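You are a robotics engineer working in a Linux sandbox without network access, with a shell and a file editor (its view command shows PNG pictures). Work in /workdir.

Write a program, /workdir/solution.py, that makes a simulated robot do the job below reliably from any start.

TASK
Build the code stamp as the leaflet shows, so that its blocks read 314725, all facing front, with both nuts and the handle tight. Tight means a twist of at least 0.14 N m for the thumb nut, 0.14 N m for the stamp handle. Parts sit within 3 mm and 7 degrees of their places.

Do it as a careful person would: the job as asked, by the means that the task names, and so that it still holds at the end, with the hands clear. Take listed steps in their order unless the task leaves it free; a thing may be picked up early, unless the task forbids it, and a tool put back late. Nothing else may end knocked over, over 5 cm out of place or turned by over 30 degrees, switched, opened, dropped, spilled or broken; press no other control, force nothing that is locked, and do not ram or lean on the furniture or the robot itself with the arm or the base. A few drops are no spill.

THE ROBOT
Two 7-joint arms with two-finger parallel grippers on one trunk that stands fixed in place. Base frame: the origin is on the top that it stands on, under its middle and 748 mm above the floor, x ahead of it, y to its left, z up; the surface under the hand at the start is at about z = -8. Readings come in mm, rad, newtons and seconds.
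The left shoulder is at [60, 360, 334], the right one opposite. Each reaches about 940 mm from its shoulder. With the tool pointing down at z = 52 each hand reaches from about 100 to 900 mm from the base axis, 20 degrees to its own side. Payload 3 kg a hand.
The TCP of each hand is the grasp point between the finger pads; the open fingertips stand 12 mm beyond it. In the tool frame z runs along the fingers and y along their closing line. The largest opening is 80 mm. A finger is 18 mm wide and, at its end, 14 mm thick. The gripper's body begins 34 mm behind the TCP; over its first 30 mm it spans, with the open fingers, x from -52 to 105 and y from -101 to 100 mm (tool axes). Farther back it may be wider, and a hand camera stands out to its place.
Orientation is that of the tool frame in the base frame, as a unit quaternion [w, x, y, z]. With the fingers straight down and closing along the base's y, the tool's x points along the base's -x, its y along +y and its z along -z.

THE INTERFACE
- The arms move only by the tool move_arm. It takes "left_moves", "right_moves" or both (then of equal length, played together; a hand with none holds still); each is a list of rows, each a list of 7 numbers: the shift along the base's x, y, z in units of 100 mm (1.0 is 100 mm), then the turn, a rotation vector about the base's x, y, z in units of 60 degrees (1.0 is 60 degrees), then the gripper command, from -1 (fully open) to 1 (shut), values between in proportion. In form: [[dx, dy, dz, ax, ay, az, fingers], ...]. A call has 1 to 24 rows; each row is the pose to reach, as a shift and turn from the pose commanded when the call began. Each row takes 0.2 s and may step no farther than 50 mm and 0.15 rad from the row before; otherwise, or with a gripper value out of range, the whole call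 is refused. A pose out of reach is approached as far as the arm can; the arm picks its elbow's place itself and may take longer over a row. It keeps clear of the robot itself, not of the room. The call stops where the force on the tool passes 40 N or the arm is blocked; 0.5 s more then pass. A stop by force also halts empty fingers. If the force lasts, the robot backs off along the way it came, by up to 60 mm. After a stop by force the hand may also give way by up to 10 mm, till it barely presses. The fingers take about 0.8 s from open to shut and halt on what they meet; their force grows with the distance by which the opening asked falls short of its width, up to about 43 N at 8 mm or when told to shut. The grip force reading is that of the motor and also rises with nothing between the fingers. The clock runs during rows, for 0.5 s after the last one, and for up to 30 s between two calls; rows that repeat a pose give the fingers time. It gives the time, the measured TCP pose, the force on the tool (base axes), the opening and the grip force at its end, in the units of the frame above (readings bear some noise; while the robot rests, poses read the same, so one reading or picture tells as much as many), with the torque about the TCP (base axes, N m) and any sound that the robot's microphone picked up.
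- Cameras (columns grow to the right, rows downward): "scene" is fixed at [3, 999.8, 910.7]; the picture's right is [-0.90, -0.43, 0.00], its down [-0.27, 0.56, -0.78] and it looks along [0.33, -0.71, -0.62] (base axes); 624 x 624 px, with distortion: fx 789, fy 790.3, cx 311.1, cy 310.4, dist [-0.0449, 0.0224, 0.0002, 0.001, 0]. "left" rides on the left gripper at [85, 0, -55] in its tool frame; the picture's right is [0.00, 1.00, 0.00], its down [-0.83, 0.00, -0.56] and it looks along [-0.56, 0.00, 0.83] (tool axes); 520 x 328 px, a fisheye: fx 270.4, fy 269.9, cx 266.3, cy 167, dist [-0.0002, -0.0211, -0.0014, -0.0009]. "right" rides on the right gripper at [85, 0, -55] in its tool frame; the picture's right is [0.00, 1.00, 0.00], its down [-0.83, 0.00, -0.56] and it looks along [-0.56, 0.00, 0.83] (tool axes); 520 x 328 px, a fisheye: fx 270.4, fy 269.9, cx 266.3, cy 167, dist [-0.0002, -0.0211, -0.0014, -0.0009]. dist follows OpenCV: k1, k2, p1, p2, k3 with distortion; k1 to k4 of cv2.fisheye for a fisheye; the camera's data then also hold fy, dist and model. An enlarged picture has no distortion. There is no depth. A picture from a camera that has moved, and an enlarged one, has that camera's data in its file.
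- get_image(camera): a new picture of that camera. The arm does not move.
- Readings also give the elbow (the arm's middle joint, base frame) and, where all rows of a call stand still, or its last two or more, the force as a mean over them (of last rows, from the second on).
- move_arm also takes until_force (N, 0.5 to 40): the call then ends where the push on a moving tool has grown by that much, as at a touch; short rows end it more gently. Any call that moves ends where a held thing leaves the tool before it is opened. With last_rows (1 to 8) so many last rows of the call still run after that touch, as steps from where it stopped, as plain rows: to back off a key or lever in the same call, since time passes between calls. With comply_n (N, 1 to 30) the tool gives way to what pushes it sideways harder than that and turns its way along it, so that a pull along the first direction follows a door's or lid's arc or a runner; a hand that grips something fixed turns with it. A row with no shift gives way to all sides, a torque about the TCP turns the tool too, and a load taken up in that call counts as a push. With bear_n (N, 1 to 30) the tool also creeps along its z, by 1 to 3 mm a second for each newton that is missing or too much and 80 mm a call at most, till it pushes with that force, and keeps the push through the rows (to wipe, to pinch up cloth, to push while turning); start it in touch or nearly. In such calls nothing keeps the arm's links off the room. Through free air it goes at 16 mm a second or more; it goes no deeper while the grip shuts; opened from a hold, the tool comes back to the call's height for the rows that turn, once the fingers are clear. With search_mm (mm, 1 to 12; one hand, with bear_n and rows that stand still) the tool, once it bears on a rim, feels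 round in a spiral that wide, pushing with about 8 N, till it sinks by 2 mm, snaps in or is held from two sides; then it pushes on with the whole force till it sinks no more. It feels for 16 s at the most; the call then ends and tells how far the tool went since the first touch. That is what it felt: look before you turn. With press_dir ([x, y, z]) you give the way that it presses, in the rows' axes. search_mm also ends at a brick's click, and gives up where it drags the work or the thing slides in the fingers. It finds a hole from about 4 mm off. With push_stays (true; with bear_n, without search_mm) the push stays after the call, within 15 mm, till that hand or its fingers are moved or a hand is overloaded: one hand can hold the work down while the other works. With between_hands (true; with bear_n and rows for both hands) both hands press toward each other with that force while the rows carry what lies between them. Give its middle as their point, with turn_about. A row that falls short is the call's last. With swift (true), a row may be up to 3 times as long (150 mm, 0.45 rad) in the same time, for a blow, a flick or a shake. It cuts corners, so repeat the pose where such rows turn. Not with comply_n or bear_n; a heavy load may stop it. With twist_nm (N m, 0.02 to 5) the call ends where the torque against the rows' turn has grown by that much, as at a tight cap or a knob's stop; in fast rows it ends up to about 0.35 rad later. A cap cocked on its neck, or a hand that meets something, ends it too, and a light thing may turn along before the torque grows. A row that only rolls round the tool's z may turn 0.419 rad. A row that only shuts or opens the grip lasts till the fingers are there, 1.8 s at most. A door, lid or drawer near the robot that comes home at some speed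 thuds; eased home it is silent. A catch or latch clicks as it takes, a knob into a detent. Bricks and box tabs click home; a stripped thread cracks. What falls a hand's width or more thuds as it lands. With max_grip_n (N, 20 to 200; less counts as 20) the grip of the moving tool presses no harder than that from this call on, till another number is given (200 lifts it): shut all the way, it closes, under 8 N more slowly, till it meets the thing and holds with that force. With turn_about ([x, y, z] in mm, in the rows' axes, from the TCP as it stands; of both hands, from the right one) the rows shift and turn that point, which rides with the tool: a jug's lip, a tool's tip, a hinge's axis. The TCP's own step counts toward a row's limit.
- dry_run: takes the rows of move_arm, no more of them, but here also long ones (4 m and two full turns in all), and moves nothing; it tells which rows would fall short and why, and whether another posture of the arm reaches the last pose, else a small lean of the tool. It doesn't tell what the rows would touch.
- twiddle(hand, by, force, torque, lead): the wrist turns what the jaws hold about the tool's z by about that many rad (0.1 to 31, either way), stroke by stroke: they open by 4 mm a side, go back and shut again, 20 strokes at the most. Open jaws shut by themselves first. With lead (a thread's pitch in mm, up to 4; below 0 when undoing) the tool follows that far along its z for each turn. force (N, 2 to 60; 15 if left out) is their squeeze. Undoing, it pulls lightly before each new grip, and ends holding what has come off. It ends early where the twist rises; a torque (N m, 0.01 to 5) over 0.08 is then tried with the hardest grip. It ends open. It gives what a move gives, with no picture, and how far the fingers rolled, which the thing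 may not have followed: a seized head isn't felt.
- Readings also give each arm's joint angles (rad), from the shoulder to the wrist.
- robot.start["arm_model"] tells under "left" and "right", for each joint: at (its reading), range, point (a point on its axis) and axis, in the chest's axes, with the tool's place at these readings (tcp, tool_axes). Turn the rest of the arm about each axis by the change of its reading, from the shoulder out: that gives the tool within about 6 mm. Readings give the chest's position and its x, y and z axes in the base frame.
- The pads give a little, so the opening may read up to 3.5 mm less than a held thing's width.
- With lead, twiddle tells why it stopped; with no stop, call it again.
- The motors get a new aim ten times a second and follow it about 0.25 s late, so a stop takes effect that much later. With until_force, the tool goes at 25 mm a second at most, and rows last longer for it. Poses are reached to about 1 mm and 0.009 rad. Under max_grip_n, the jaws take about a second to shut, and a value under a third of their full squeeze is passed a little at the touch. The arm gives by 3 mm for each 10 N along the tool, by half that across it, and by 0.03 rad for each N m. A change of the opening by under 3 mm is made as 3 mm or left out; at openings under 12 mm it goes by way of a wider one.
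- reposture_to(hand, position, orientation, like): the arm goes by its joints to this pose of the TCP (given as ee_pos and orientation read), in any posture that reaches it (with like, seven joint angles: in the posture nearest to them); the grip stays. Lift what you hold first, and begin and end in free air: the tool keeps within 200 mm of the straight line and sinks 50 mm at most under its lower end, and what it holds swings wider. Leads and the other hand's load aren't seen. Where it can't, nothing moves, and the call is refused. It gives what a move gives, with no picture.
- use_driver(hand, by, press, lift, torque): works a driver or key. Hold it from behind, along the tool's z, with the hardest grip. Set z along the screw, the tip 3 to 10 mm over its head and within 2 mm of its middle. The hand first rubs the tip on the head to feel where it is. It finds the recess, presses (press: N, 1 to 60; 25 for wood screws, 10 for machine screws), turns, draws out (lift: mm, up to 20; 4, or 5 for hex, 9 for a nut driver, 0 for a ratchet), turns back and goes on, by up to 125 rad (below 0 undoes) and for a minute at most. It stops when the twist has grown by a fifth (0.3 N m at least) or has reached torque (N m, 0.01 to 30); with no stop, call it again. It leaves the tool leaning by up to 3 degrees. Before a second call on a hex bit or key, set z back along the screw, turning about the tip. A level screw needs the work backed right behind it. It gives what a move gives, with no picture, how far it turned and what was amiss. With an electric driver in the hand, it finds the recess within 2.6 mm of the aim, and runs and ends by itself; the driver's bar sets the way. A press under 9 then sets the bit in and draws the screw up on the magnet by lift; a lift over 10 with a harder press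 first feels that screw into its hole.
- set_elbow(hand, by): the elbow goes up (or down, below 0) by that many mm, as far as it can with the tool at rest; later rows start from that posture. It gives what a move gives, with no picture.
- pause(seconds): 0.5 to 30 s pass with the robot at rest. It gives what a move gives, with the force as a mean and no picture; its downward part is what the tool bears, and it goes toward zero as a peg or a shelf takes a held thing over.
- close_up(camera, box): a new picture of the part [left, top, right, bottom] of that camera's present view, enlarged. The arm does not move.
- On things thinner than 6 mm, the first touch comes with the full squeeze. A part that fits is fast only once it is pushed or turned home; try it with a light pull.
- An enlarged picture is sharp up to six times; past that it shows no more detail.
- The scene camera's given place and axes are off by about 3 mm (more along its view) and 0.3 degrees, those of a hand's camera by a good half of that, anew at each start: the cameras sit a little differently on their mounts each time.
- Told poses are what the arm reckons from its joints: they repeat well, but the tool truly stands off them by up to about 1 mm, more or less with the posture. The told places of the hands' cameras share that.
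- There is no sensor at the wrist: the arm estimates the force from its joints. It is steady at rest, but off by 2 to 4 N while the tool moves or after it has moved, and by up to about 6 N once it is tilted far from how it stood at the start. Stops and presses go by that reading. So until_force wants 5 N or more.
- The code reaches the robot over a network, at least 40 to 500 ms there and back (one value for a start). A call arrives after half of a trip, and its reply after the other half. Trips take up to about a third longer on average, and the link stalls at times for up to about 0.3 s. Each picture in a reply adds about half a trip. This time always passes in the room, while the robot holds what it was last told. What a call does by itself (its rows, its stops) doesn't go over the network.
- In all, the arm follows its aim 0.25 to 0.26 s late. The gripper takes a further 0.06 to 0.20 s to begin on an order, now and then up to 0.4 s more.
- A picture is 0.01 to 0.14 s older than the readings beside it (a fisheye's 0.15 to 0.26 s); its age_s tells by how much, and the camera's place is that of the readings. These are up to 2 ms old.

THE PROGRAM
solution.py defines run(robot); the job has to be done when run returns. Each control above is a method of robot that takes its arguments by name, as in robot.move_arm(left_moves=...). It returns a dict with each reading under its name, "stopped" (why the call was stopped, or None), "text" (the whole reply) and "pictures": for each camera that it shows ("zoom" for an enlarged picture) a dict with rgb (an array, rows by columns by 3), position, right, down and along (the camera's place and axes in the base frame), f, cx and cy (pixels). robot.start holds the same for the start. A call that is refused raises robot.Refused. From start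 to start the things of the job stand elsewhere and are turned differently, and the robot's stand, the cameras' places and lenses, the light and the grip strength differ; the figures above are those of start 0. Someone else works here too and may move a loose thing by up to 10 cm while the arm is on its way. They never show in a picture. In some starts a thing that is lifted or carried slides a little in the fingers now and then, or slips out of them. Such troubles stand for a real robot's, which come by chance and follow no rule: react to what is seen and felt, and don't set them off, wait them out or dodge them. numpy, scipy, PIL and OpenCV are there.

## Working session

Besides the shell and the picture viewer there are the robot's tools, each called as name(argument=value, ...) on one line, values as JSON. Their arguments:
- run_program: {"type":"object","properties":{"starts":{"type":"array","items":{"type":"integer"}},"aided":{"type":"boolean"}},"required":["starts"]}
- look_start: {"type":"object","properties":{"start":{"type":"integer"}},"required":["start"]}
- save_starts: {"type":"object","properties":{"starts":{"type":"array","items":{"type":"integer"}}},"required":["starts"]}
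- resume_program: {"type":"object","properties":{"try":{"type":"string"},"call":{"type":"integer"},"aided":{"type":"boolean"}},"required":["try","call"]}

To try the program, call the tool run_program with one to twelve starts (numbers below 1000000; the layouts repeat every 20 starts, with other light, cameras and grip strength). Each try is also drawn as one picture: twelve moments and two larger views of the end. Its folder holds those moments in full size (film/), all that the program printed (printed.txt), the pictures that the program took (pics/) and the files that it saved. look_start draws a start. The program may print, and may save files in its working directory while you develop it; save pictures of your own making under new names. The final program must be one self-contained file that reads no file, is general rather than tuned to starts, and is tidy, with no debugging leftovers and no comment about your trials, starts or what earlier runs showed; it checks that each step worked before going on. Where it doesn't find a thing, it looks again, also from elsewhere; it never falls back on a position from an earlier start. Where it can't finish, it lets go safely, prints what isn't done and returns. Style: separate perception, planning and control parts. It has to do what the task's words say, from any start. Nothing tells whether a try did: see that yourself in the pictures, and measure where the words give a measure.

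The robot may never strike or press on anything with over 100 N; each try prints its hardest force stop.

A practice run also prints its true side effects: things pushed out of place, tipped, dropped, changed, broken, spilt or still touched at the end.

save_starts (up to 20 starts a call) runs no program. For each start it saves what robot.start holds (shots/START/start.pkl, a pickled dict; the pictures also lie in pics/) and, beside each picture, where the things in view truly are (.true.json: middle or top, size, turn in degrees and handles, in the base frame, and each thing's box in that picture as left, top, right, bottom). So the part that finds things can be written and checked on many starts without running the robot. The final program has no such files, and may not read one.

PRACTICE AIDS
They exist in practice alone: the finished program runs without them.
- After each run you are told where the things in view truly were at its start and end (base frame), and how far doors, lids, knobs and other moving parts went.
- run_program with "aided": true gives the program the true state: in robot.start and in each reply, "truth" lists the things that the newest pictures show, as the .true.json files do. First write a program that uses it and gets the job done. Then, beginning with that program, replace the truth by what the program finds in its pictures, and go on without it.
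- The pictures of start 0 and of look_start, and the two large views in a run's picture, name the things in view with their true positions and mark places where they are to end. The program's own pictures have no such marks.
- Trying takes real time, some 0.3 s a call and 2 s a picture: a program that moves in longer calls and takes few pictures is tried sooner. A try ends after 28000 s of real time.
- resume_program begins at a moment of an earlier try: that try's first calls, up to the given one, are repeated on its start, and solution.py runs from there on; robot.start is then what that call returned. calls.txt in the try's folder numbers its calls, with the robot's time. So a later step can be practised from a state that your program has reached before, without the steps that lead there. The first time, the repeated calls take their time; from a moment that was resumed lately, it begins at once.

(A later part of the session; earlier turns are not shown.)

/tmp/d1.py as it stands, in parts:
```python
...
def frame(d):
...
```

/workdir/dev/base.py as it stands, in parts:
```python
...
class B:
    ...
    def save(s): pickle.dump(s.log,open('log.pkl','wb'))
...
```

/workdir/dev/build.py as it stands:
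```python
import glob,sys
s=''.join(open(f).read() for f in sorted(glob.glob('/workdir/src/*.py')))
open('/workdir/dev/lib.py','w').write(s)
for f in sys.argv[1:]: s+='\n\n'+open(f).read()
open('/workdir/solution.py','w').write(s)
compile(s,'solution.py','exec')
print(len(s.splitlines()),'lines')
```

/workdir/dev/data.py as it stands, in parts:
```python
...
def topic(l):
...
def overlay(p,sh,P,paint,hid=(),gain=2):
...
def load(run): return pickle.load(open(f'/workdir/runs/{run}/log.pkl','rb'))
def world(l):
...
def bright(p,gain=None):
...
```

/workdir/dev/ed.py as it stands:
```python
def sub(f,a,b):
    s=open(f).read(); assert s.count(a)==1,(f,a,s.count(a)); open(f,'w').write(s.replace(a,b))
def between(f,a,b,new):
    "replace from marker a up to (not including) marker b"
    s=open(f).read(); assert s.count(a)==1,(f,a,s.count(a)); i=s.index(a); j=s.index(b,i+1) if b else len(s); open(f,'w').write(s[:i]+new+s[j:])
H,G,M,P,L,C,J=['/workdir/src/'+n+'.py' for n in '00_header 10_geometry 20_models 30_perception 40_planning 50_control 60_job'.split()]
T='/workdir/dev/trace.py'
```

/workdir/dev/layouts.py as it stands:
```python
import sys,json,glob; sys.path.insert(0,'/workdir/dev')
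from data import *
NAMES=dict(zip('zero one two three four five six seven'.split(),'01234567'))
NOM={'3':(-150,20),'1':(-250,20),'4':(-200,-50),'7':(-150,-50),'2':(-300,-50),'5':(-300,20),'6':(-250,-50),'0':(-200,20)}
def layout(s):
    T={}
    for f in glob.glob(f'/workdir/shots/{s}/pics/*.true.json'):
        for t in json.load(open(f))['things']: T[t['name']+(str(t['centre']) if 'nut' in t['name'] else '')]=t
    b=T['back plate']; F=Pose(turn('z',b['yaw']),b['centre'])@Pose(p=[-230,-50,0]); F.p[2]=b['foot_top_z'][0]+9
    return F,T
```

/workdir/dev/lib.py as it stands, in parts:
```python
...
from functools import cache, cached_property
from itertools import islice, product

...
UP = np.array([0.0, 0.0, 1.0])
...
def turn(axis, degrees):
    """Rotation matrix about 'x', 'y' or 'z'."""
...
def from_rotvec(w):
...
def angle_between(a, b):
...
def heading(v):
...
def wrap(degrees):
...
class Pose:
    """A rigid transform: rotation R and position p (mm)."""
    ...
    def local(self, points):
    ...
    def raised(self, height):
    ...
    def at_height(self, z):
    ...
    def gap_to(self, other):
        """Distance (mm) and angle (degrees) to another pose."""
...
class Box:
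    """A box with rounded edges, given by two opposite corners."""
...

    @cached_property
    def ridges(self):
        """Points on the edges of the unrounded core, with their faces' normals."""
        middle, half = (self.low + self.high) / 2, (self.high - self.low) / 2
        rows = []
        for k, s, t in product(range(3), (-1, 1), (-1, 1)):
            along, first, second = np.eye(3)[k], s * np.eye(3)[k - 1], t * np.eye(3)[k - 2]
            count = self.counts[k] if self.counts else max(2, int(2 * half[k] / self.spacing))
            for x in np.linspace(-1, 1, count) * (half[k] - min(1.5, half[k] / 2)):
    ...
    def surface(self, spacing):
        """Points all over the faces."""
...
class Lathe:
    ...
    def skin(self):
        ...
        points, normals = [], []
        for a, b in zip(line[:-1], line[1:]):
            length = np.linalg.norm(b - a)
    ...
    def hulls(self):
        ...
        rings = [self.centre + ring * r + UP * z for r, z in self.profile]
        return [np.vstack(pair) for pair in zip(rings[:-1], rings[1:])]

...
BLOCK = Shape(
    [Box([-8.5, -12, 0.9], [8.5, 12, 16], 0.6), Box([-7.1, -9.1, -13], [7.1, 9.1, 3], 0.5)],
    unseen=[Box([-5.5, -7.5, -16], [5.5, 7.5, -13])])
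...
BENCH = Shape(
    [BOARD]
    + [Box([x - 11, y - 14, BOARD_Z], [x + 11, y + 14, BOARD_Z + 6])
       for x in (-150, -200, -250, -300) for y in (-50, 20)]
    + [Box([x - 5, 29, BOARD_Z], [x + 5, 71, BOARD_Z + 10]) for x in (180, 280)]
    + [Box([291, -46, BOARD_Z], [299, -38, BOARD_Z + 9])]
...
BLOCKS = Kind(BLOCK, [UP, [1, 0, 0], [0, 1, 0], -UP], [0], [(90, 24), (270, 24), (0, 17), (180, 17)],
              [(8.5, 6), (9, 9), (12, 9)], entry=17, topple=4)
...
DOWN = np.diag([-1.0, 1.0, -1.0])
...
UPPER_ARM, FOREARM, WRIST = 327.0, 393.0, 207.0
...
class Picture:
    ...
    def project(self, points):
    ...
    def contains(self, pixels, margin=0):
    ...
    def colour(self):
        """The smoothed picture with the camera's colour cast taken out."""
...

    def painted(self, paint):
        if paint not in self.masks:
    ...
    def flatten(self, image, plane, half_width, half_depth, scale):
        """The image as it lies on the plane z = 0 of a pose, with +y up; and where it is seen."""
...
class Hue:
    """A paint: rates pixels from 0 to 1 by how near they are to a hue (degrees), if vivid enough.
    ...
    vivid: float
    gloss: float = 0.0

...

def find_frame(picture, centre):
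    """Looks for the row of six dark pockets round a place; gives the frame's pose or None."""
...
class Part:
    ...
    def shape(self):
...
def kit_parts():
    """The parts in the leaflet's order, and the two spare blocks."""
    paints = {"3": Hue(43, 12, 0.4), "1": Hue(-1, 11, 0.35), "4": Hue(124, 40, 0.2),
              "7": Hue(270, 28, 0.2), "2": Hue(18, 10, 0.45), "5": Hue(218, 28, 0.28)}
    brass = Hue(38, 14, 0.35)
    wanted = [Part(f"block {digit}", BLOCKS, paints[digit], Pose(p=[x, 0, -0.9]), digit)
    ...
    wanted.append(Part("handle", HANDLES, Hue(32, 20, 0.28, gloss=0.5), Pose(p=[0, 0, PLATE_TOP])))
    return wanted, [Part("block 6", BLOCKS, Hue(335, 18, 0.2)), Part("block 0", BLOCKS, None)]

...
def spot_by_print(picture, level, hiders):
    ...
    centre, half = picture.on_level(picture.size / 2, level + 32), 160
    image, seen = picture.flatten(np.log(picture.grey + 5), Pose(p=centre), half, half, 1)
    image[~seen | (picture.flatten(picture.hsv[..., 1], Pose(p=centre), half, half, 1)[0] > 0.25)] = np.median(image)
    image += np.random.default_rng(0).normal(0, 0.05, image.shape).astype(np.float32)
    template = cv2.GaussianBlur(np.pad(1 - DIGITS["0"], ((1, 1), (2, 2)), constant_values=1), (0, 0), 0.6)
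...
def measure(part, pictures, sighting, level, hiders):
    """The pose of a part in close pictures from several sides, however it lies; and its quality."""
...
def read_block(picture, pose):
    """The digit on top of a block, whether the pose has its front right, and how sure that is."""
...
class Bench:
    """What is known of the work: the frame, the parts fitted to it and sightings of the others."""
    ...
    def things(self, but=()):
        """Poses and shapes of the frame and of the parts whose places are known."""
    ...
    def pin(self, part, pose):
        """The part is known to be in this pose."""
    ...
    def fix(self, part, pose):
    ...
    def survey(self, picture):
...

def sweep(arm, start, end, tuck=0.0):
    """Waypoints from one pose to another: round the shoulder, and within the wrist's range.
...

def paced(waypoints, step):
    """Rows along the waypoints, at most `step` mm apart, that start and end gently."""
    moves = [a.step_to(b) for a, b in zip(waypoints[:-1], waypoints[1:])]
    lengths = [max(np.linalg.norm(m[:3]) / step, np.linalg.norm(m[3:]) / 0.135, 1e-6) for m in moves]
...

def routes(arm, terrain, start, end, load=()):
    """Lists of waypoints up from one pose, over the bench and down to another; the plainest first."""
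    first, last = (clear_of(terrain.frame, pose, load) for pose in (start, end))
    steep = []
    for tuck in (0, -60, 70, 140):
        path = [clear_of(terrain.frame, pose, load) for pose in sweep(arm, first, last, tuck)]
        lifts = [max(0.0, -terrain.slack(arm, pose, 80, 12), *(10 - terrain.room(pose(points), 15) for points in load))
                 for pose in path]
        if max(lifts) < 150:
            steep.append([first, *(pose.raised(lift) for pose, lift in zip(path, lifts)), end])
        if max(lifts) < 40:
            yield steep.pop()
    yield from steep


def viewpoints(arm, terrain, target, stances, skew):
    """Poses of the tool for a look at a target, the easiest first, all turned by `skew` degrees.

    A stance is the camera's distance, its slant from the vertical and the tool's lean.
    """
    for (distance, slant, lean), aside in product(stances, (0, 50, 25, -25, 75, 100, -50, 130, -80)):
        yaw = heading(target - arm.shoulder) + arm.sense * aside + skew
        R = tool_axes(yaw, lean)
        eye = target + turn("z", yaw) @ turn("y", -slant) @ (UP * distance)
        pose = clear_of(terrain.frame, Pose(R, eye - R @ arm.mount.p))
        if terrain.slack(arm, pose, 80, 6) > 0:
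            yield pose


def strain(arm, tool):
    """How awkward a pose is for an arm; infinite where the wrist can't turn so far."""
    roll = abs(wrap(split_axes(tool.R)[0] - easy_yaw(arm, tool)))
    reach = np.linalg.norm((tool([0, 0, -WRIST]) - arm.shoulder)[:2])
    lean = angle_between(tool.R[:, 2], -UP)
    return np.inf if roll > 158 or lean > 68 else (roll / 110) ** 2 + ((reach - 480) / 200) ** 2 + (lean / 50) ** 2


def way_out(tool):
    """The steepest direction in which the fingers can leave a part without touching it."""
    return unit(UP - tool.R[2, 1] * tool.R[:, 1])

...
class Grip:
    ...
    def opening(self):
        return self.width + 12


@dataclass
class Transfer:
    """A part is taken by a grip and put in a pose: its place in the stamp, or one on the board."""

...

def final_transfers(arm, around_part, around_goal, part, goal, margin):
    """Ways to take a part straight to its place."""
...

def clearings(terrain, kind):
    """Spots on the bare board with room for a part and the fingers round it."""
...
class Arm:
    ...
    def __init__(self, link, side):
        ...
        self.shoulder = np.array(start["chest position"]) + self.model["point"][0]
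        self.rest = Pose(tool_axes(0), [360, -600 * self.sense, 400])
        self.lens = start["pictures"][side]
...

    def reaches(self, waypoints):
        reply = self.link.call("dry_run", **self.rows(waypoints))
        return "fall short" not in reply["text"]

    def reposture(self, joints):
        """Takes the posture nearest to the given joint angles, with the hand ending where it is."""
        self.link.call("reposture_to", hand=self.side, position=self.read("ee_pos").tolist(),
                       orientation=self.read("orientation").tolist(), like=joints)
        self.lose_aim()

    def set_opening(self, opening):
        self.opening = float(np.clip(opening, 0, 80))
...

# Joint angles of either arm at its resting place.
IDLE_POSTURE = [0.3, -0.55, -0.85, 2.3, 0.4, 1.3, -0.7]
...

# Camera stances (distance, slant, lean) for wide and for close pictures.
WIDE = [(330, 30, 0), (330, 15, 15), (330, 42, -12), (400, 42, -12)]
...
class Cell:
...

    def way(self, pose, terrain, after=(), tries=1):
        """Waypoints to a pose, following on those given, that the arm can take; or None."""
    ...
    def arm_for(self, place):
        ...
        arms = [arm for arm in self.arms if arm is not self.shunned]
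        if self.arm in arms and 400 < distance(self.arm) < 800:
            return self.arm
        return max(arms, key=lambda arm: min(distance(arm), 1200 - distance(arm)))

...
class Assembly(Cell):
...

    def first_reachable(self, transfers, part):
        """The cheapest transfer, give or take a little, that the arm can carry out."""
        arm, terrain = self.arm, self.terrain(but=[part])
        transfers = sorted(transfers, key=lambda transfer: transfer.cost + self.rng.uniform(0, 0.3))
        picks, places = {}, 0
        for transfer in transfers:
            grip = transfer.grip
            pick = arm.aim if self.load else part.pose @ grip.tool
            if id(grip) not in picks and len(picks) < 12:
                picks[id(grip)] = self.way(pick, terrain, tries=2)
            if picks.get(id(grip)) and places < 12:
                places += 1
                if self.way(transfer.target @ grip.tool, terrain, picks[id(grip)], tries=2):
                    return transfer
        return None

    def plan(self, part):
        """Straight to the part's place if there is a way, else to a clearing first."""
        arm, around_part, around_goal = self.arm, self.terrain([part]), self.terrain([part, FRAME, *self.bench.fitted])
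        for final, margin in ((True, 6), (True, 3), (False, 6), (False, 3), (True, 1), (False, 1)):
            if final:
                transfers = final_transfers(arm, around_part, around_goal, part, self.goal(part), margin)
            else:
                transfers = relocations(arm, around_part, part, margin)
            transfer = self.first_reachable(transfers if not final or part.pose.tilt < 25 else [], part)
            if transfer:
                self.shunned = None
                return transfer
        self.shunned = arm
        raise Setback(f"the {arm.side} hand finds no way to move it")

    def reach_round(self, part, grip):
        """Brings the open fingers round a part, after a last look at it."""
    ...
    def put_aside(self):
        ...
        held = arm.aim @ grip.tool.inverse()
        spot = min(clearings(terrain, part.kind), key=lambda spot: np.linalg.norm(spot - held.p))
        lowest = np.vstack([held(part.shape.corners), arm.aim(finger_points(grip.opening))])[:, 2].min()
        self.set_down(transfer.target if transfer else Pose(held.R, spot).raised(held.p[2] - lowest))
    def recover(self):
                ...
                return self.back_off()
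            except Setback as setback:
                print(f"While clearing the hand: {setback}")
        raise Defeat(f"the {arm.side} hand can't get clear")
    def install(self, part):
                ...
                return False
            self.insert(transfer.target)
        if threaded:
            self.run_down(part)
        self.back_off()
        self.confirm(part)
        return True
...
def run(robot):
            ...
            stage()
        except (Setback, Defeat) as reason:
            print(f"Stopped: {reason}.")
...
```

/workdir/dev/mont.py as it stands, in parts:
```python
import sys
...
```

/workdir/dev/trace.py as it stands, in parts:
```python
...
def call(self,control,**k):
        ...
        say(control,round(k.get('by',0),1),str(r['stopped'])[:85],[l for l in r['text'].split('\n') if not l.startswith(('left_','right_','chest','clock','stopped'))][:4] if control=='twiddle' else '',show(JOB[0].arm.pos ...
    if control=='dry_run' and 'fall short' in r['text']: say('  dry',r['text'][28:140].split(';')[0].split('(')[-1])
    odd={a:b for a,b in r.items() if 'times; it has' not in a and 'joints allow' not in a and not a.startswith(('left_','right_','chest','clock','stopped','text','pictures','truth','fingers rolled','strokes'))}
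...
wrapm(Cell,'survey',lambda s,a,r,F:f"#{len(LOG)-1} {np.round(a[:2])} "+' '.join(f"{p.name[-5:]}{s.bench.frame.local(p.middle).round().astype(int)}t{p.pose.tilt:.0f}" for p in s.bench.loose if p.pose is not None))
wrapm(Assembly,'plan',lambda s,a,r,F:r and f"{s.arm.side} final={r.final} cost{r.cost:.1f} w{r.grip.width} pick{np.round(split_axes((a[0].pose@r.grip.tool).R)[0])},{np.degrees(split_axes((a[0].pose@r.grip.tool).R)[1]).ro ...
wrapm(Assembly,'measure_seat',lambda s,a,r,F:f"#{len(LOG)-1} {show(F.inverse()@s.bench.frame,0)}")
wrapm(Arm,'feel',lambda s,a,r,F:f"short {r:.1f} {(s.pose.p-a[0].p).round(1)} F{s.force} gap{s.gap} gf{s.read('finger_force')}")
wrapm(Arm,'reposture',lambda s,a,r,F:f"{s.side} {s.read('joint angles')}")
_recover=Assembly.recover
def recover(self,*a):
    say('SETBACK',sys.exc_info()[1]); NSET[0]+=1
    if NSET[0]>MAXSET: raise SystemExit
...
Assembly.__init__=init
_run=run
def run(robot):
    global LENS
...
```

```bash
cd /workdir && cat > /tmp/e.py <<'E'
from ed import *
between(L,'def sweep(','def paced(','''def sweep(arm, start, end):
    """Waypoints from one pose to another: round the shoulder, and within the wrist's range."""
    ends = []
    for pose, roll in ((start, arm.roll if start.gap_to(arm.aim)[1] < 1 else 0), (end, 0)):
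        reach = pose.p - arm.shoulder
        yaw, lean = split_axes(pose.R)
        easy = easy_yaw(arm, pose) + roll
        ends.append([np.hypot(*reach[:2]), heading(reach), pose.p[2], easy + wrap(yaw - easy), *lean])
    ends = np.array(ends)
    count = 1 + int(max(start.gap_to(end)[0] / 70, start.gap_to(end)[1] / 30, np.ptp(ends[:, 3]) / 30))
    return [Pose(turn("z", yaw) @ from_rotvec(lean) @ DOWN,
                 arm.shoulder + turn("z", azimuth) @ [radius, 0, 0]).at_height(z)
            for radius, azimuth, z, yaw, *lean in np.linspace(*ends, count + 1)[1:]]


''')
between(L,'def routes(','def way_out(','''def routes(arm, terrain, start, end, load=()):
    """Lists of waypoints up from one pose, over the bench and down to another.

    The first goes directly; the second turns the hand over the frame, where there is most room.
    """
    def over_frame(pose):
        swung = heading(terrain.frame.p - arm.shoulder) - heading(pose.p - arm.shoulder)
        return Pose(turn("z", swung) @ pose.R, terrain.frame.p).at_height(pose.p[2])

    first, last = (clear_of(terrain.frame, pose, load) for pose in (start, end))
    steep = []
    for stops in ([first, last], [first, over_frame(first), over_frame(last), last]):
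        path = [clear_of(terrain.frame, pose, load) for a, b in pairwise(stops) for pose in sweep(arm, a, b)]
        lifts = [max(0.0, -terrain.slack(arm, pose, 80, 12), *(10 - terrain.room(pose(points), 15) for points in load))
                 for pose in path]
        if max(lifts) < 150:
            steep.append([first, *(pose.raised(lift) for pose, lift in zip(path, lifts)), end])
        if max(lifts) < 40:
            yield steep.pop()
    yield from steep


def hardship(arm, tool):
    """How near a pose brings the wrist to the ends of the arm's reach or to the other arm's base."""
    flange = tool([0, 0, -WRIST])[:2]
    outward = flange - arm.shoulder[:2]
    reach = np.linalg.norm(outward)
    room = min(np.linalg.norm(flange - back * outward / reach - arm.shoulder[:2] * [1, -1]) for back in (0, 88))
    excess = np.maximum([reach - 750, 330 - reach, 250 - room], 0) / 35
    return np.inf if excess.max() > 2.3 else excess @ excess


def strain(arm, tool):
    """How awkward a pose is for an arm; infinite where it can't be taken."""
    roll = abs(wrap(split_axes(tool.R)[0] - easy_yaw(arm, tool)))
    lean = angle_between(tool.R[:, 2], -UP)
    return np.inf if roll > 158 or lean > 68 else (roll / 110) ** 2 + (lean / 50) ** 2 + hardship(arm, tool)


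def viewpoints(arm, terrain, target, stances, skew):
    """Poses of the tool for a look at a target, the easiest first, all turned by `skew` degrees.

    A stance is the camera's distance, its slant from the vertical and the tool's lean.
    """
    poses = []
    for (distance, slant, lean), aside in product(stances, (0, 50, 25, -25, 75, 100, -50, 130, -80, 155, 180)):
        yaw = heading(target - arm.shoulder) + arm.sense * aside + skew
        R = tool_axes(yaw, lean)
        eye = target + turn("z", yaw) @ turn("y", -slant) @ (UP * distance)
        pose = clear_of(terrain.frame, Pose(R, eye - R @ arm.mount.p))
        if hardship(arm, pose) < np.inf and terrain.slack(arm, pose, 80, 6) > 0:
            poses.append(pose)
    return sorted(poses, key=lambda pose: round(hardship(arm, pose)))


''')
between(L,'def final_transfers(','def clearings(','''def final_transfers(arm, terrain, part, goal, margin):
    """Ways to take a part straight to its place."""
    transfers = []
    targets = [goal @ Pose(turn("z", spin)) for spin in part.kind.spins[::2 if part.kind.pitch else 1]]
    for grip in free_grips(arm, terrain, part, (0, 15, -15, 25, -25), margin)[:80]:
        if grip.width == part.kind.sides[0][1]:
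            costs = [strain(arm, target @ grip.tool) + grip.slanted / 2 for target in targets]
            for k in np.argsort(costs)[:3]:
                if costs[k] < np.inf and all(terrain.slack(arm, targets[k] @ grip.tool, gap, 1) > 0
                                             for gap in (grip.width, grip.opening)):
                    transfers.append(Transfer(grip, targets[k], True, grip.cost + costs[k]))
    return transfers


''')
sub(L,'''        return self.width + 12
''','''        return self.width + 12

    @property
    def slanted(self):
        return self.tool.tilt < 175
''')
sub(L,'zip(waypoints[:-1], waypoints[1:])','pairwise(waypoints)')
sub(G,'zip(line[:-1], line[1:])','pairwise(line)')
sub(G,'zip(rings[:-1], rings[1:])','pairwise(rings)')
sub(H,'islice, product','islice, pairwise, product')
sub(C,'[360, -600 * self.sense, 400]','[400, -390 * self.sense, 620]')
between(C,'    def reaches(','    def set_opening(','''    def reaches(self, waypoints):
        thinned = waypoints[::-1 - len(waypoints) // 24][::-1]
        return "fall short" not in self.link.call("dry_run", **self.rows(thinned))["text"]

    def raise_elbow(self):
        """Brings the elbow back over the line from shoulder to wrist, from which it drifts at work."""
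        self.link.call("set_elbow", hand=self.side, by=200.0)
        self.lose_aim()

''')
between(J,'# Joint angles of either arm','# Camera stances','')
between(J,'    def way(','    def find_frame(','''    def way(self, pose, terrain, after=()):
        """Waypoints to a pose, following on those given, that the arm can take; or None."""
        arm = self.arm
        paths = routes(arm, terrain, after[-1] if after else arm.aim, pose, self.load_points())
        return next((path for path in paths if arm.reaches([*after, *path])), None)

    def go(self, pose):
        """Moves to a pose: over the bench once that is known, and straight and high up before."""
        arm = self.arm
        path = self.way(pose, self.terrain()) if self.bench else [arm.aim.at_height(max(arm.aim.p[2], 320)), pose]
        if path is None:
            raise Setback("there is no clear way for the arm")
        arm.move(*path, step=25.0 if self.load else 40.0)

    def use(self, arm):
        """Parks the arm at work and takes the other."""
        if arm is not self.arm:
            self.go(self.arm.rest)
            self.arm.raise_elbow()
            self.arm = arm

''')
between(J,'    def first_reachable(','    def reach_round(','''    def first_reachable(self, transfers, part):
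        """The cheapest transfer, give or take a little, that the arm can carry out."""
        arm, terrain = self.arm, self.terrain(but=[part])
        transfers = sorted(transfers, key=lambda transfer: transfer.cost + self.rng.uniform(0, 0.3))
        picks, places = {}, 0
        for transfer in transfers:
            pick = arm.aim if self.load else part.pose @ transfer.grip.tool
            attitude = pick.R.tobytes()
            if attitude not in picks and len(picks) < 12:
                picks[attitude] = self.way(pick, terrain)
            if picks.get(attitude) and places < 12:
                places += 1
                if self.way(transfer.target @ transfer.grip.tool, terrain, picks[attitude]):
                    return transfer
        return None

    def plan(self, part):
        """Straight to the part's place if there is a way, else to a clearing first."""
        arm, terrain = self.arm, self.terrain(but=[part])
        for final, margin in ((True, 6), (True, 3), (False, 6), (False, 3), (True, 1), (False, 1)):
            if final:
                transfers = final_transfers(arm, terrain, part, self.goal(part), margin)
            else:
                transfers = relocations(arm, terrain, part, margin)
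            transfer = self.first_reachable(transfers if not final or part.pose.tilt < 25 else [], part)
            if transfer:
                self.shunned = None
                return transfer
        self.shunned = arm
        raise Setback(f"the {arm.side} hand finds no way to move it")

''')
sub(J,'''            self.insert(transfer.target)
        if threaded:''','''            self.insert(transfer.target)
            if threaded and transfer.grip.slanted:
                self.back_off()
                self.regrip(part)
        if threaded:''')
sub(J,'400 < distance(self.arm) < 800','400 < distance(self.arm) < 820')
sub(J,'1200 - distance(arm)','1250 - distance(arm)')
sub(T,"""say('  dry',r['text'][28:140].split(';')[0].split('(')[-1])""","""say('  dry',r['text'][28:200].split(';')[0].split('(',1)[-1].replace('the arm ',''))""")
sub(T,"wrapm(Arm,'reposture',","wrapm(Arm,'raise_elbow',")
sub(T,'''f"{s.arm.side} final={r.final}''','''f"{s.arm.side} j{s.arm.read('joint angles')[[0,2]].round(1)} final={r.final}''')
E
PYTHONPATH=dev python3 /tmp/e.py && python3 dev/build.py && cat > dev/plantest.py <<'E'
import sys,time; sys.path.insert(0,'dev')
from layouts import *
class A: 
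    def __init__(s,side): s.sense=-1 if side=='left' else 1; s.shoulder=np.array([60,-360*s.sense,334.]); s.side=side
arms=[A('left'),A('right')]
def bench(s):
    F,T=layout(s); b=Bench(F); P={p.name:p for p in b.parts}
    for d,uv in NOM.items(): b.pin(P['block '+d],F@Pose(p=[*uv,-3]))
    b.pin(P['back plate'],F@Pose(p=[230,50,-1])); b.pin(P['left thumb nut'],F@Pose(p=[160,-42,-11.5])); b.pin(P['right thumb nut'],F@Pose(p=[220,-42,-11.5])); b.pin(P['handle'],F@Pose(p=[295,-42,-19]))
    return b
def one(s):
    b=bench(s); out=[]
    for p in b.wanted:
        arm=arms[p.kind is BLOCKS]
        t=Terrain(b.frame,[(b.frame,BENCH),*b.things([p])],[(a.shoulder,100) for a in arms]+[(np.zeros(3),75)])
        for final,m in ((1,6),(1,3),(0,6),(0,3)):
            tr=final_transfers(arm,t,p,b.frame@p.place,m) if final else relocations(arm,t,p,m)
            if tr: break
        if tr:
            r=min(tr,key=lambda t:t.cost); tool=p.pose@r.grip.tool; sl=np.degrees(split_axes(tool.R)[1][1])
            if sl**2>1 or not final or r.cost>1.5: out.append(f"{p.name[-7:] if p.digit is None else p.digit}:{'F' if final else 'R'}{m} w{r.grip.width} s{sl:.0f} h{hardship(arm,tool):.1f} c{r.cost:.1f}")
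        else: out.append(p.name+' NONE')
        b.fix(p,b.frame@p.place)
    return f"{s} "+' | '.join(out)
if __name__=='__main__':
    from multiprocessing import Pool
    for l in Pool(4).map(one,range(20)): print(l)
E
nproc; time python3 dev/plantest.py
```

```text
1924 lines
2
0 5:F6 w24 s-15 h0.0 c1.8
1 handle:F6 w36 s-15 h0.0 c0.7
2 umb nut:F6 w26 s0 h1.6 c1.6 | handle:F6 w36 s-15 h0.2 c1.0
3 5:F6 w24 s-15 h0.0 c1.8
4 2:F6 w24 s-15 h0.1 c2.5 | umb nut:F6 w26 s-15 h0.0 c1.7 | handle:F6 w36 s-15 h0.1 c0.9
5 2:F6 w24 s-25 h0.1 c2.1
6 2:F6 w24 s-25 h0.0 c2.1 | handle:F6 w36 s-15 h0.0 c0.7
7 4:R6 w17 s-15 h0.0 c1.9 | 7:F6 w24 s0 h1.7 c1.9 | 2:R6 w17 s-10 h2.4 c4.1 | 5:F6 w24 s0 h1.5 c1.7 | umb nut:F6 w26 s0 h0.0 c1.6 | handle:F6 w36 s-15 h0.0 c0.8
8 2:R6 w17 s-20 h0.2 c3.5 | umb nut:F6 w26 s-15 h0.0 c1.7 | handle:F6 w36 s-25 h0.1 c1.1
9 4:F6 w24 s0 h1.6 c1.8 | 2:F6 w24 s-15 h1.4 c3.4 | 5:F6 w24 s-15 h0.0 c1.9 | handle:F6 w36 s-15 h0.0 c0.9
10 2:R6 w17 s-10 h1.0 c3.0
11 handle:F6 w36 s-15 h0.0 c0.7
12 umb nut:F6 w26 s0 h1.6 c1.6 | handle:F6 w36 s-15 h0.2 c0.9
13 handle:F6 w36 s-15 h0.0 c0.7
14 2:F6 w24 s-15 h0.1 c1.8
15 5:F6 w24 s-15 h0.0 c1.8
16 handle:F6 w36 s-25 h0.0 c1.0
17 2:F6 w24 s-25 h0.2 c2.2
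18 2:F6 w24 s-15 h1.0 c2.9 | 5:F6 w24 s-15 h0.0 c1.9 | handle:F6 w36 s-15 h0.0 c0.9
19 umb nut:F6 w26 s-15 h0.0 c1.7 | handle:F6 w36 s-25 h0.0 c1.0
real	0m35.719s
user	1m9.674s
sys	0m0.432s
```

```bash
cd /workdir && cat > dev/hues.py <<'E'
import sys,glob; sys.path.insert(0,'dev')
from layouts import *
def hue_in(p,pts):
    px=p.project(pts); ok=p.contains(px,2)
    if ok.mean()<.5: return np.nan,np.nan
    hsv=p.hsv[px[ok,1].astype(int),px[ok,0].astype(int)]; k=hsv[:,1]>np.percentile(hsv[:,1],50)
    h=np.degrees(np.angle(np.exp(1j*np.radians(hsv[k,0])).mean())); h=h+np.median(wrap(hsv[k,0]-h))
    return h,np.median(hsv[k,1])
for run in sorted(glob.glob('runs/03[123]_*')):
    try: Lg=load(run[5:])
    except Exception as e: print(run,e); continue
    if len(Lg)<12: continue
    out=[]
    F=Pose(*Lg[11]['frame']); p=topic(Lg[11])
    for d in '6123475':
        h,s=hue_in(p,F(Box([-7,-10,0],[7,10,12]).surface(1)+[*NOM[d],0])); out.append(f"{d}:{h:.0f}/{s:.2f}")
    wood=np.vstack([Box([88*s-0,-20,-4],[88*s+.01,20,-4]).surface(1)+[3*s,0,0] for s in (-1,1)])
    out.append('woodR '+' '.join(f"{hue_in(topic(Lg[k]),F(wood))[0]:.0f}" for k in (6,7,10)))
    out.append('| woodL '+' '.join(f"{hue_in(topic(Lg[k]),F(wood))[0]:.0f}" for k in (1,2)))
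    p=topic(Lg[5])
    h,s=hue_in(p,F(Box([-8,-8,-5],[8,8,-4]).surface(1)+[160,-42,0])); out.append(f"N:{h:.0f}/{s:.2f}")
    h,s=hue_in(p,F(Box([-9,-9,20],[9,9,45]).surface(1)+[295,-42,0])); out.append(f"H:{h:.0f}/{s:.2f}")
    print(run[-2:],*out,'w',Lg[11]['white'].round(2))
E
python3 dev/hues.py 2>&1 | sed 's/0\./\./g'
```

```text
21 6:-14/.42 1:4/.73 2:24/.86 3:46/.75 4:128/.50 7:-84/.55 5:-138/.62 woodR 40 40 38 | woodL 45 45 N:44/.74 H:-80/.02 w [.99 1.02 .99]
25 6:-10/.39 1:9/.74 2:28/.85 3:48/.65 4:137/.46 7:-81/.47 5:31/.30 woodR 33 33 33 | woodL 35 34 N:40/.77 H:26/.66 w [.96 .99 1.05]
28 6:-21/.40 1:-3/.64 2:21/.75 3:42/.66 4:125/.45 7:-88/.50 5:-140/.59 woodR 41 40 30 | woodL 48 48 N:41/.69 H:23/.52 w [.9  1.01 1.09]
30 6:-19/.45 1:-2/.72 2:20/.84 3:44/.74 4:124/.55 7:-88/.56 5:-142/.67 woodR 27 26 35 | woodL 33 33 N:45/.79 H:26/.65 w [1.03 .95 1.03]
50 6:-10/.32 1:4/.63 2:22/.66 3:47/.62 4:118/.22 7:-84/.36 5:-139/.56 woodR 39 41 39 | woodL 37 37 N:42/.71 H:24/.54 w [.97 1.   1.03]
59 6:-16/.40 1:4/.71 2:25/.83 3:46/.68 4:135/.52 7:-85/.55 5:-137/.62 woodR 66 69 31 | woodL 44 45 N:43/.72 H:23/.58 w [.83 1.03 1.14]
45 6:-18/.40 1:1/.65 2:23/.79 3:43/.62 4:132/.43 7:-85/.46 5:25/.24 woodR 36 37 28 | woodL 34 33 N:36/.69 H:28/.57 w [.9  1.01 1.08]
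47 6:-14/.38 1:2/.69 2:23/.79 3:46/.68 4:126/.46 7:-86/.48 5:-139/.60 woodR 49 49 40 | woodL 48 47 N:38/.63 H:28/.58 w [.96 1.03 1.01]
48 6:-21/.41 1:-2/.63 2:21/.78 3:43/.65 4:128/.49 7:-90/.53 5:-140/.60 woodR 33 33 32 | woodL 33 34 N:36/.64 H:32/.62 w [.95 1.   1.06]
49 6:-13/.39 1:6/.74 2:25/.83 3:48/.76 4:133/.44 7:-82/.47 5:-133/.60 woodR 33 33 32 | woodL 37 37 N:46/.73 H:25/.52 w [.92 .99 1.09]
52 6:-19/.39 1:4/.65 2:27/.82 3:47/.62 4:136/.46 7:-88/.50 5:-136/.67 woodR 37 39 34 | woodL 33 32 N:38/.65 H:32/.55 w [.94 1.   1.06]
58 6:-13/.37 1:5/.70 2:24/.78 3:46/.71 4:131/.42 7:-84/.46 5:-135/.58 woodR 34 35 28 | woodL 33 33 N:37/.62 H:19/.47 w [.95 1.02 1.02]
```

```bash
cd /workdir && cat > dev/ptest.py <<'E'
import sys,glob,os; os.environ['OMP_NUM_THREADS']='1'; os.environ['OPENBLAS_NUM_THREADS']='1'; sys.path.insert(0,'dev')
from layouts import *
cv2.setNumThreads(1)
def truths(s):
    F,T=layout(s%20); o={}
    nuts=sorted([t for n,t in T.items() if 'nut' in n],key=lambda t:-t['centre'][1])
    for n,t in T.items():
        if n.startswith('number'): o['block '+NAMES[n.split()[1]]]=[t]
        if 'plate' in n: o['back plate']=[t]
        if 'handle' in n: o['handle']=[t]
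    o['left thumb nut']=o['right thumb nut']=nuts
    return {n:[(F.local(t['centre']),wrap(t['yaw']-F.yaw)) for t in ts] for n,ts in o.items()}
def one(run):
    Lg=load(run); s=int(run.split('start')[1]); TR=truths(s); b=None
    for l in Lg[:12]:
        if l['tag']=='survey':
            b=b or Bench(None); b.frame=Pose(*l['frame']); b.survey(topic(l))
    F=b.frame
    def err(p,pose): return min([np.linalg.norm(F.local(pose(p.shape.middle))-c) for c,_ in TR.get(p.name,[])] or [-1])
    nm=lambda p:p.name[-1] if p.kind is BLOCKS else p.name[0].upper()
    o=[f"{nm(p)}:"+("MISS" if p.pose is None else f"{max(q for q,pp,P in b.sightings if P is p.pose)*100:.0f}"+(f"!e{err(p,p.pose):.0f}" if err(p,p.pose)>5 else '')) for p in b.parts]
    o2=[]; k=12; P={p.name:p for p in b.parts}; done=set()
    while k<len(Lg)-1 and CLOSE_:
        l=Lg[k]
        if l['tag'] in('build','inspect') and Lg[k+1]['tag']==l['tag'] and Lg[k+1]['part']==l['part'] and l['part'] not in done:
            done.add(l['part']); p=P[l['part']]; pics=[topic(l),topic(Lg[k+1])]; F,parts,things=world(l); k+=1
            sight=p.pose if p.pose is not None and np.linalg.norm(p.middle-parts[p.name].middle)<20 else parts[p.name].pose
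            pose,q=measure(p,pics,sight,b.level,things(p.name))
            t=f"{nm(p)}:{q*100:.0f}"+(f"!e{err(p,pose):.0f}" if err(p,pose)>3.5 else '')+(f"t{pose.tilt:.0f}" if pose.tilt>1 else '')
            if p.digit:
                d,fw,sc=max((read_block(pc,pose) for pc in pics),key=lambda r:r[2]); t+=f"r{sc*100:.0f}"
                ye=abs(wrap(pose.yaw+180*(not fw)-F.yaw-TR[p.name][0][1])) if p.name in TR else 0
                if d!=p.digit or ye>3: t+=f"!{d}y{ye:.0f}"
            o2.append(t)
        k+=1
    return f"{s} "+' '.join(o)+('\n     '+' '.join(o2) if o2 else '')
CLOSE_=int(sys.argv[1]) if len(sys.argv)>1 else 0
if __name__=='__main__':
    from multiprocessing import Pool
    runs=[r[5:] for g in sys.argv[2:] for r in sorted(glob.glob('runs/'+g))]
    for l in Pool(2).imap(one,runs): print(l,flush=True)
E
PYTHONPATH=dev python3 - <<'E'
from ed import *
between(P,'    paints = {"3"','    brass =','''    paints = {"3": Hue(46, 10, 0.4), "1": Hue(3, 11, 0.35), "4": Hue(129, 40, 0.18),
              "7": Hue(274, 28, 0.2), "2": Hue(23, 10, 0.5), "5": Hue(222, 28, 0.28)}
''')
sub(P,'Hue(38, 14, 0.35)','Hue(41, 15, 0.35)')
sub(P,'Hue(335, 18, 0.2)','Hue(336, 18, 0.2)')
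E
python3 dev/build.py; time python3 dev/ptest.py 1 '03[123]_*'
```

```text
1924 lines
21 3:86 1:74 4:66 7:67 2:73 5:57 B:72 L:100 R:92!e67 H:45!e215 6:74 0:69
     3:60r85 1:64r94 4:59r91 7:72r94 2:67r88 5:70r94 B:92 L:87 R:96 H:78t83
25 3:90 1:71 4:58 7:64 2:74 5:49 B:79 L:95 R:81 H:89 6:50 0:65
     3:80r84
28 3:75 1:61 4:57 7:58 2:69 5:MISS B:80 L:100 R:88 H:81 6:78 0:62
     3:66!e4r83 1:66r96 4:65r92 7:75r96 2:52!e4r90
30 3:89 1:77 4:68 7:63 2:73 5:56!e5 B:88 L:91 R:83 H:88 6:83 0:67
     3:68r85 1:72!e4r95 4:77!e4t2r91 7:75!e4r95 2:40!e4r92
50 3:83 1:71 4:MISS 7:49 2:MISS 5:56 B:65 L:88 R:77 H:88 6:MISS 0:60
     3:51r83 1:66!e4r94 4:65!e4r91 7:56!e4r94 2:36!e5r92 5:76!e5r93 B:83 L:70 R:82 H:82
59 3:85 1:69 4:65 7:68 2:72 5:53 B:94 L:93 R:71 H:84 6:75 0:65
     3:78r84 1:68r97 4:66r92 7:69r95 2:56r88 5:70r94 B:82 L:93 R:93 H:66
45 3:85 1:73 4:56 7:62 2:68 5:51 B:80 L:84 R:68 H:87 6:69 0:67
     3:76r88 1:71r92 4:71r86 7:81r93 5:85r95 B:71 L:95 R:92 H:86
47 3:86 1:65 4:63 7:72 2:76 5:58 B:91 L:98 R:77 H:83 6:75 0:64
     3:53r85 1:63r95 4:69r94 7:60r94 2:72r83 5:75r93 B:71 L:83 R:91 H:85
48 3:85 1:58 4:60 7:63 2:67!e5 5:MISS B:76 L:90 R:80 H:90 6:73 0:65
     3:76!e4r85 1:59!e4r92 4:71r87 7:77!e4r93 2:76!e5r93 5:66!e5r94
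49 3:83 1:62 4:53 7:68 2:76 5:61 B:59!e15 L:100 R:86 H:87 6:78 0:64
     3:60r87 1:58r92 4:65!e4r93 7:60r92 2:56!e4r94 5:71!e4r94
52 3:79 1:61 4:58 7:65 2:72 5:58 B:74 L:92 R:76 H:76 6:65 0:65
     3:72r79 1:74!e4r86 4:79!e4r91 7:79r94 2:62!e4r84 5:82!e4r91 B:69 L:92 R:93 H:78
58 3:86 1:75 4:54 7:65 2:75 5:64 B:58!e14 L:99 R:77 H:72 6:77 0:63
     3:61r87 1:63r93 4:57r94 7:63r92 2:48r92 5:67r93
real	3m39.:00s
user	6m49.829s
sys	0m0.743s
```

```bash
cd /workdir && cat > /tmp/v.py <<'E'
import sys; sys.path.insert(0,'dev')
from data import *
from PIL import Image
Lg=load('032_start50'); W,S=kit_parts(); P={p.name:p for p in W+S}
ks=[k for k,l in enumerate(Lg) if l['part']=='block 2']
p=topic(Lg[11]); ims=[bright(p)]
for k in ks[:2]:
    F,parts,things=world(Lg[k]); q=topic(Lg[k]); ims.append(overlay(q,BLOCK,parts['block 2'].pose,P['block 2'].paint,things('block 2'),130/np.median(q.grey)))
ims2=[np.uint8(np.stack([p.painted(P['block '+d].paint) for d in '246'],-1)*255)]+[np.uint8(np.stack([topic(Lg[k]).painted(P['block 2'].paint),topic(Lg[k]).hsv[...,1],topic(Lg[k]).hsv[...,1]],-1)*255) for k in ks[:2]]
pad=lambda i:cv2.copyMakeBorder(i,0,520-i.shape[0],0,520-i.shape[1],0)
Image.fromarray(np.vstack([np.hstack([pad(i) for i in r]) for r in (ims,ims2)])).save('/tmp/a.png')
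E
python3 /tmp/v.py
```

```text
(no output)
```

View /tmp/a.png

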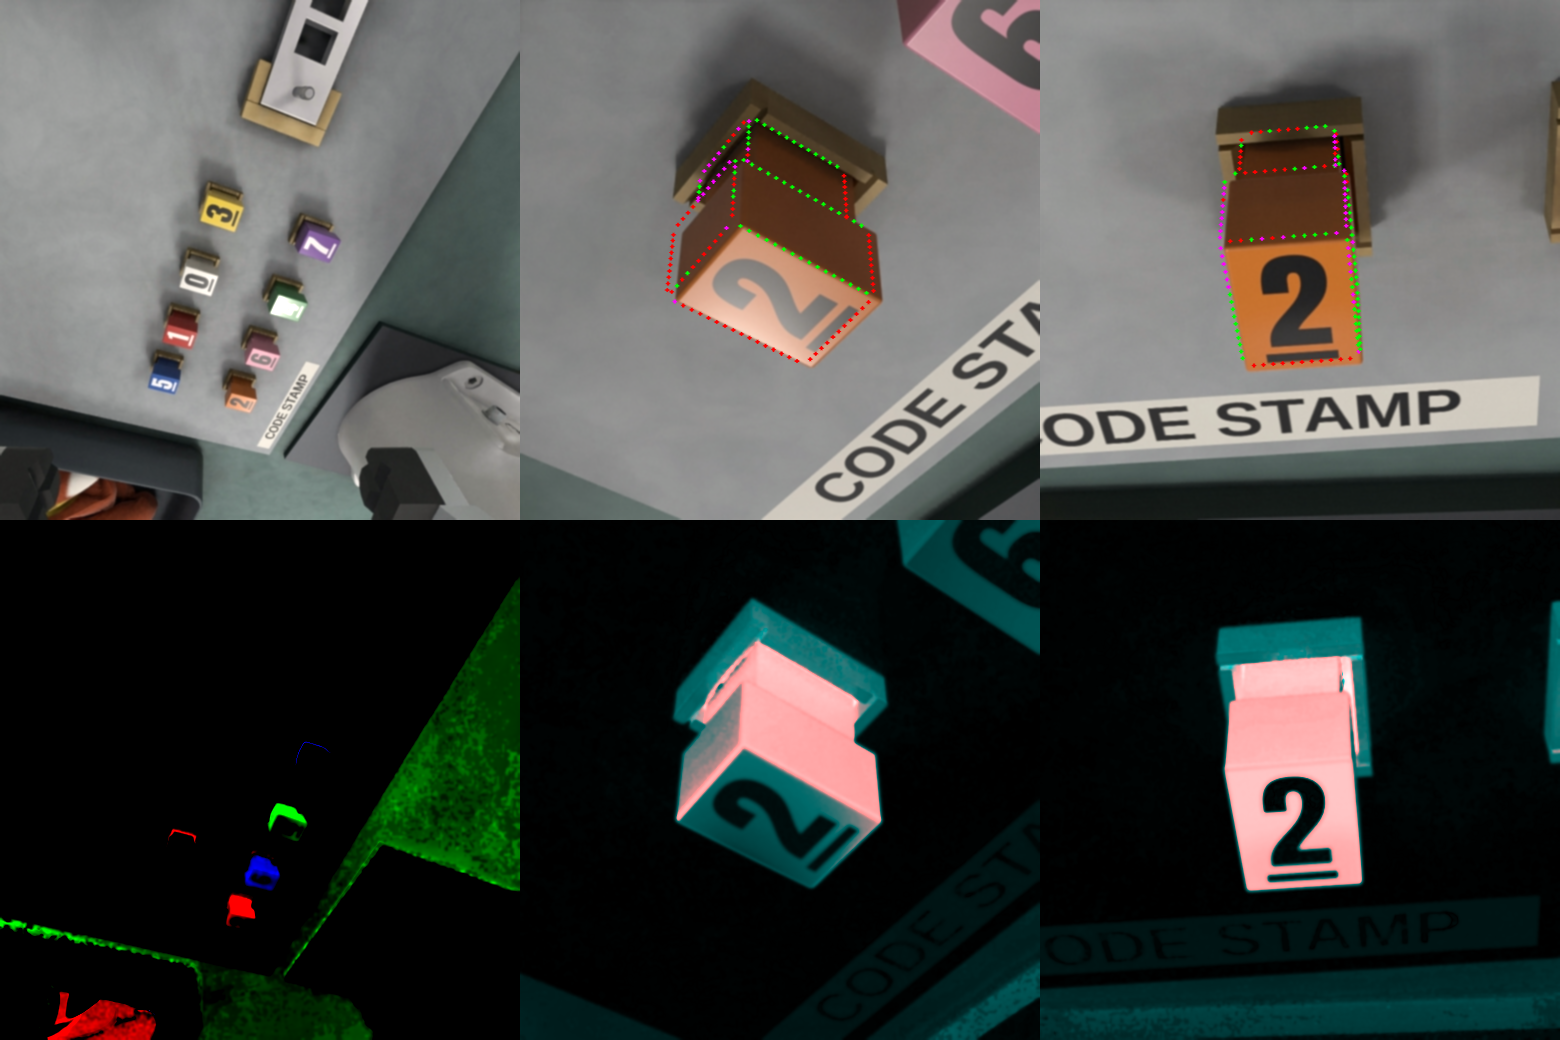

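```bash
cd /workdir && PYTHONPATH=dev python3 - <<'E'
from ed import *
between(P,'    @cached_property\n    def hsv','    def painted','''    @cached_property
    def hsv(self):
        """Hue, saturation and value; the saturation is made up for glare that outshines the board."""
        hsv = cv2.cvtColor(cv2.GaussianBlur(self.colour, (0, 0), 0.8), cv2.COLOR_RGB2HSV)
        hsv[..., 1] *= np.clip(self.colour.min(-1) / (0.7 * np.percentile(self.grey, 70)), 1, 2) ** 2
        return hsv

''')
sub(P,'    gloss: float = 0.0','    gloss: float = 0.25')
E
python3 dev/build.py; time python3 dev/ptest.py 1 '03[12]_*' 033_start47 033_start58 | sed 's/!e[45]\([r t]\)/\1/g'
```

```text
1927 lines
21 3:87 1:74 4:80 7:75 2:81 5:65 B:72 L:100 R:92!e67 H:48!e381 6:76 0:MISS
     3:80r85 1:71r94 4:69r91 7:78r94 2:71r88 5:71r94 B:92 L:87 R:96 H:78t83
25 3:92 1:71 4:65 7:65 2:72!e8 5:68 B:79 L:95 R:81 H:91 6:51 0:MISS
     3:84r84
28 3:76 1:75 4:65 7:69 2:80 5:66 B:80 L:100 R:88 H:82 6:77 0:MISS
     3:76r84 1:77r96 4:69r92 7:77r96 2:69r90
30 3:90 1:82 4:81 7:76 2:78 5:69 B:88 L:91 R:83 H:88 6:84 0:MISS
     3:78r85 1:79r95 4:80t2r91 7:77r95 2:76r93
50 3:88 1:76 4:51 7:64 2:77 5:74 B:65 L:88 R:77 H:89 6:55 0:MISS
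     3:76r83 1:75r94 4:70r91 7:69r94 2:68r93 5:79r93 B:83 L:70 R:82 H:83
59 3:85 1:72 4:79 7:78 2:82 5:71 B:94 L:93 R:71 H:85 6:83 0:MISS
     3:84r84 1:72r97 4:70r92 7:73r95 2:64r88 5:77r94 B:82 L:93 R:93 H:67
47 3:87 1:65 4:77 7:80 2:76 5:71 B:91 L:98 R:77 H:83 6:74 0:64
     3:80r85 1:78r95 4:72r94 7:70r94 2:80r83 5:77r93 B:71 L:82 R:91 H:86
58 3:86 1:75 4:64 7:73 2:80 5:68 B:58!e14 L:99 R:77 H:73 6:80 0:63
     3:73r87 1:79r93 4:70r93 7:67r92 2:67r92 5:75r93
real	2m9.360s
user	4m10.911s
sys	0m0.450s
```

```bash
cd /workdir && PYTHONPATH=dev python3 - <<'E'
from ed import *
sub(P,'''    image, seen = picture.flatten(np.log(picture.grey + 5), Pose(p=centre), half, half, 1)
    image[~seen | (picture.flatten(picture.hsv[..., 1], Pose(p=centre), half, half, 1)[0] > 0.25)] = np.median(image)
''','''    colour, seen = picture.flatten(np.log(picture.colour + 5), Pose(p=centre), half, half, 1)
    image = colour.mean(-1)
    image[~seen | (np.ptp(colour, axis=-1) > 0.28)] = np.median(image)
''')
sub(J,'''        spot = min(clearings(terrain, part.kind), key=lambda spot: np.linalg.norm(spot - held.p))
''','''        spot = min(clearings(terrain, part.kind), key=lambda spot: np.linalg.norm(spot - held.p), default=None)
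        if spot is None:
            raise Defeat(f"there is no room to put the {part.name} down")
''')
sub(J,'''            except Setback as setback:
                print(f"Trying to''','''            except (Setback, ValueError, cv2.error) as setback:
                print(f"Trying to''')
sub(J,'''        except (Setback, Defeat) as reason:''','''        except Exception as reason:''')
sub(T,"say('SETBACK',sys.exc_info()[1]);","say('SETBACK',sys.exc_info()[1] if sys.exc_info()[0] is Setback else traceback.format_exc().replace('\\n','|')[-600:]);")
sub(T,"_run=run\n","""_build=Assembly.build
def build(self):
    try: _build(self)
    except Exception: say('END',traceback.format_exc()); raise
Assembly.build=build
_run=run
""")
E
echo "MAXSET=12" > /tmp/o.py; python3 dev/build.py dev/trace.py /tmp/o.py; python3 dev/ptest.py 0 031_start21 032_start50
```

```text
2043 lines
21 3:87 1:74 4:80 7:75 2:81 5:65 B:72 L:100 R:92!e67 H:48!e381 6:76 0:69
50 3:88 1:76 4:51 7:64 2:77 5:74 B:65 L:88 R:77 H:89 6:55 0:60
```

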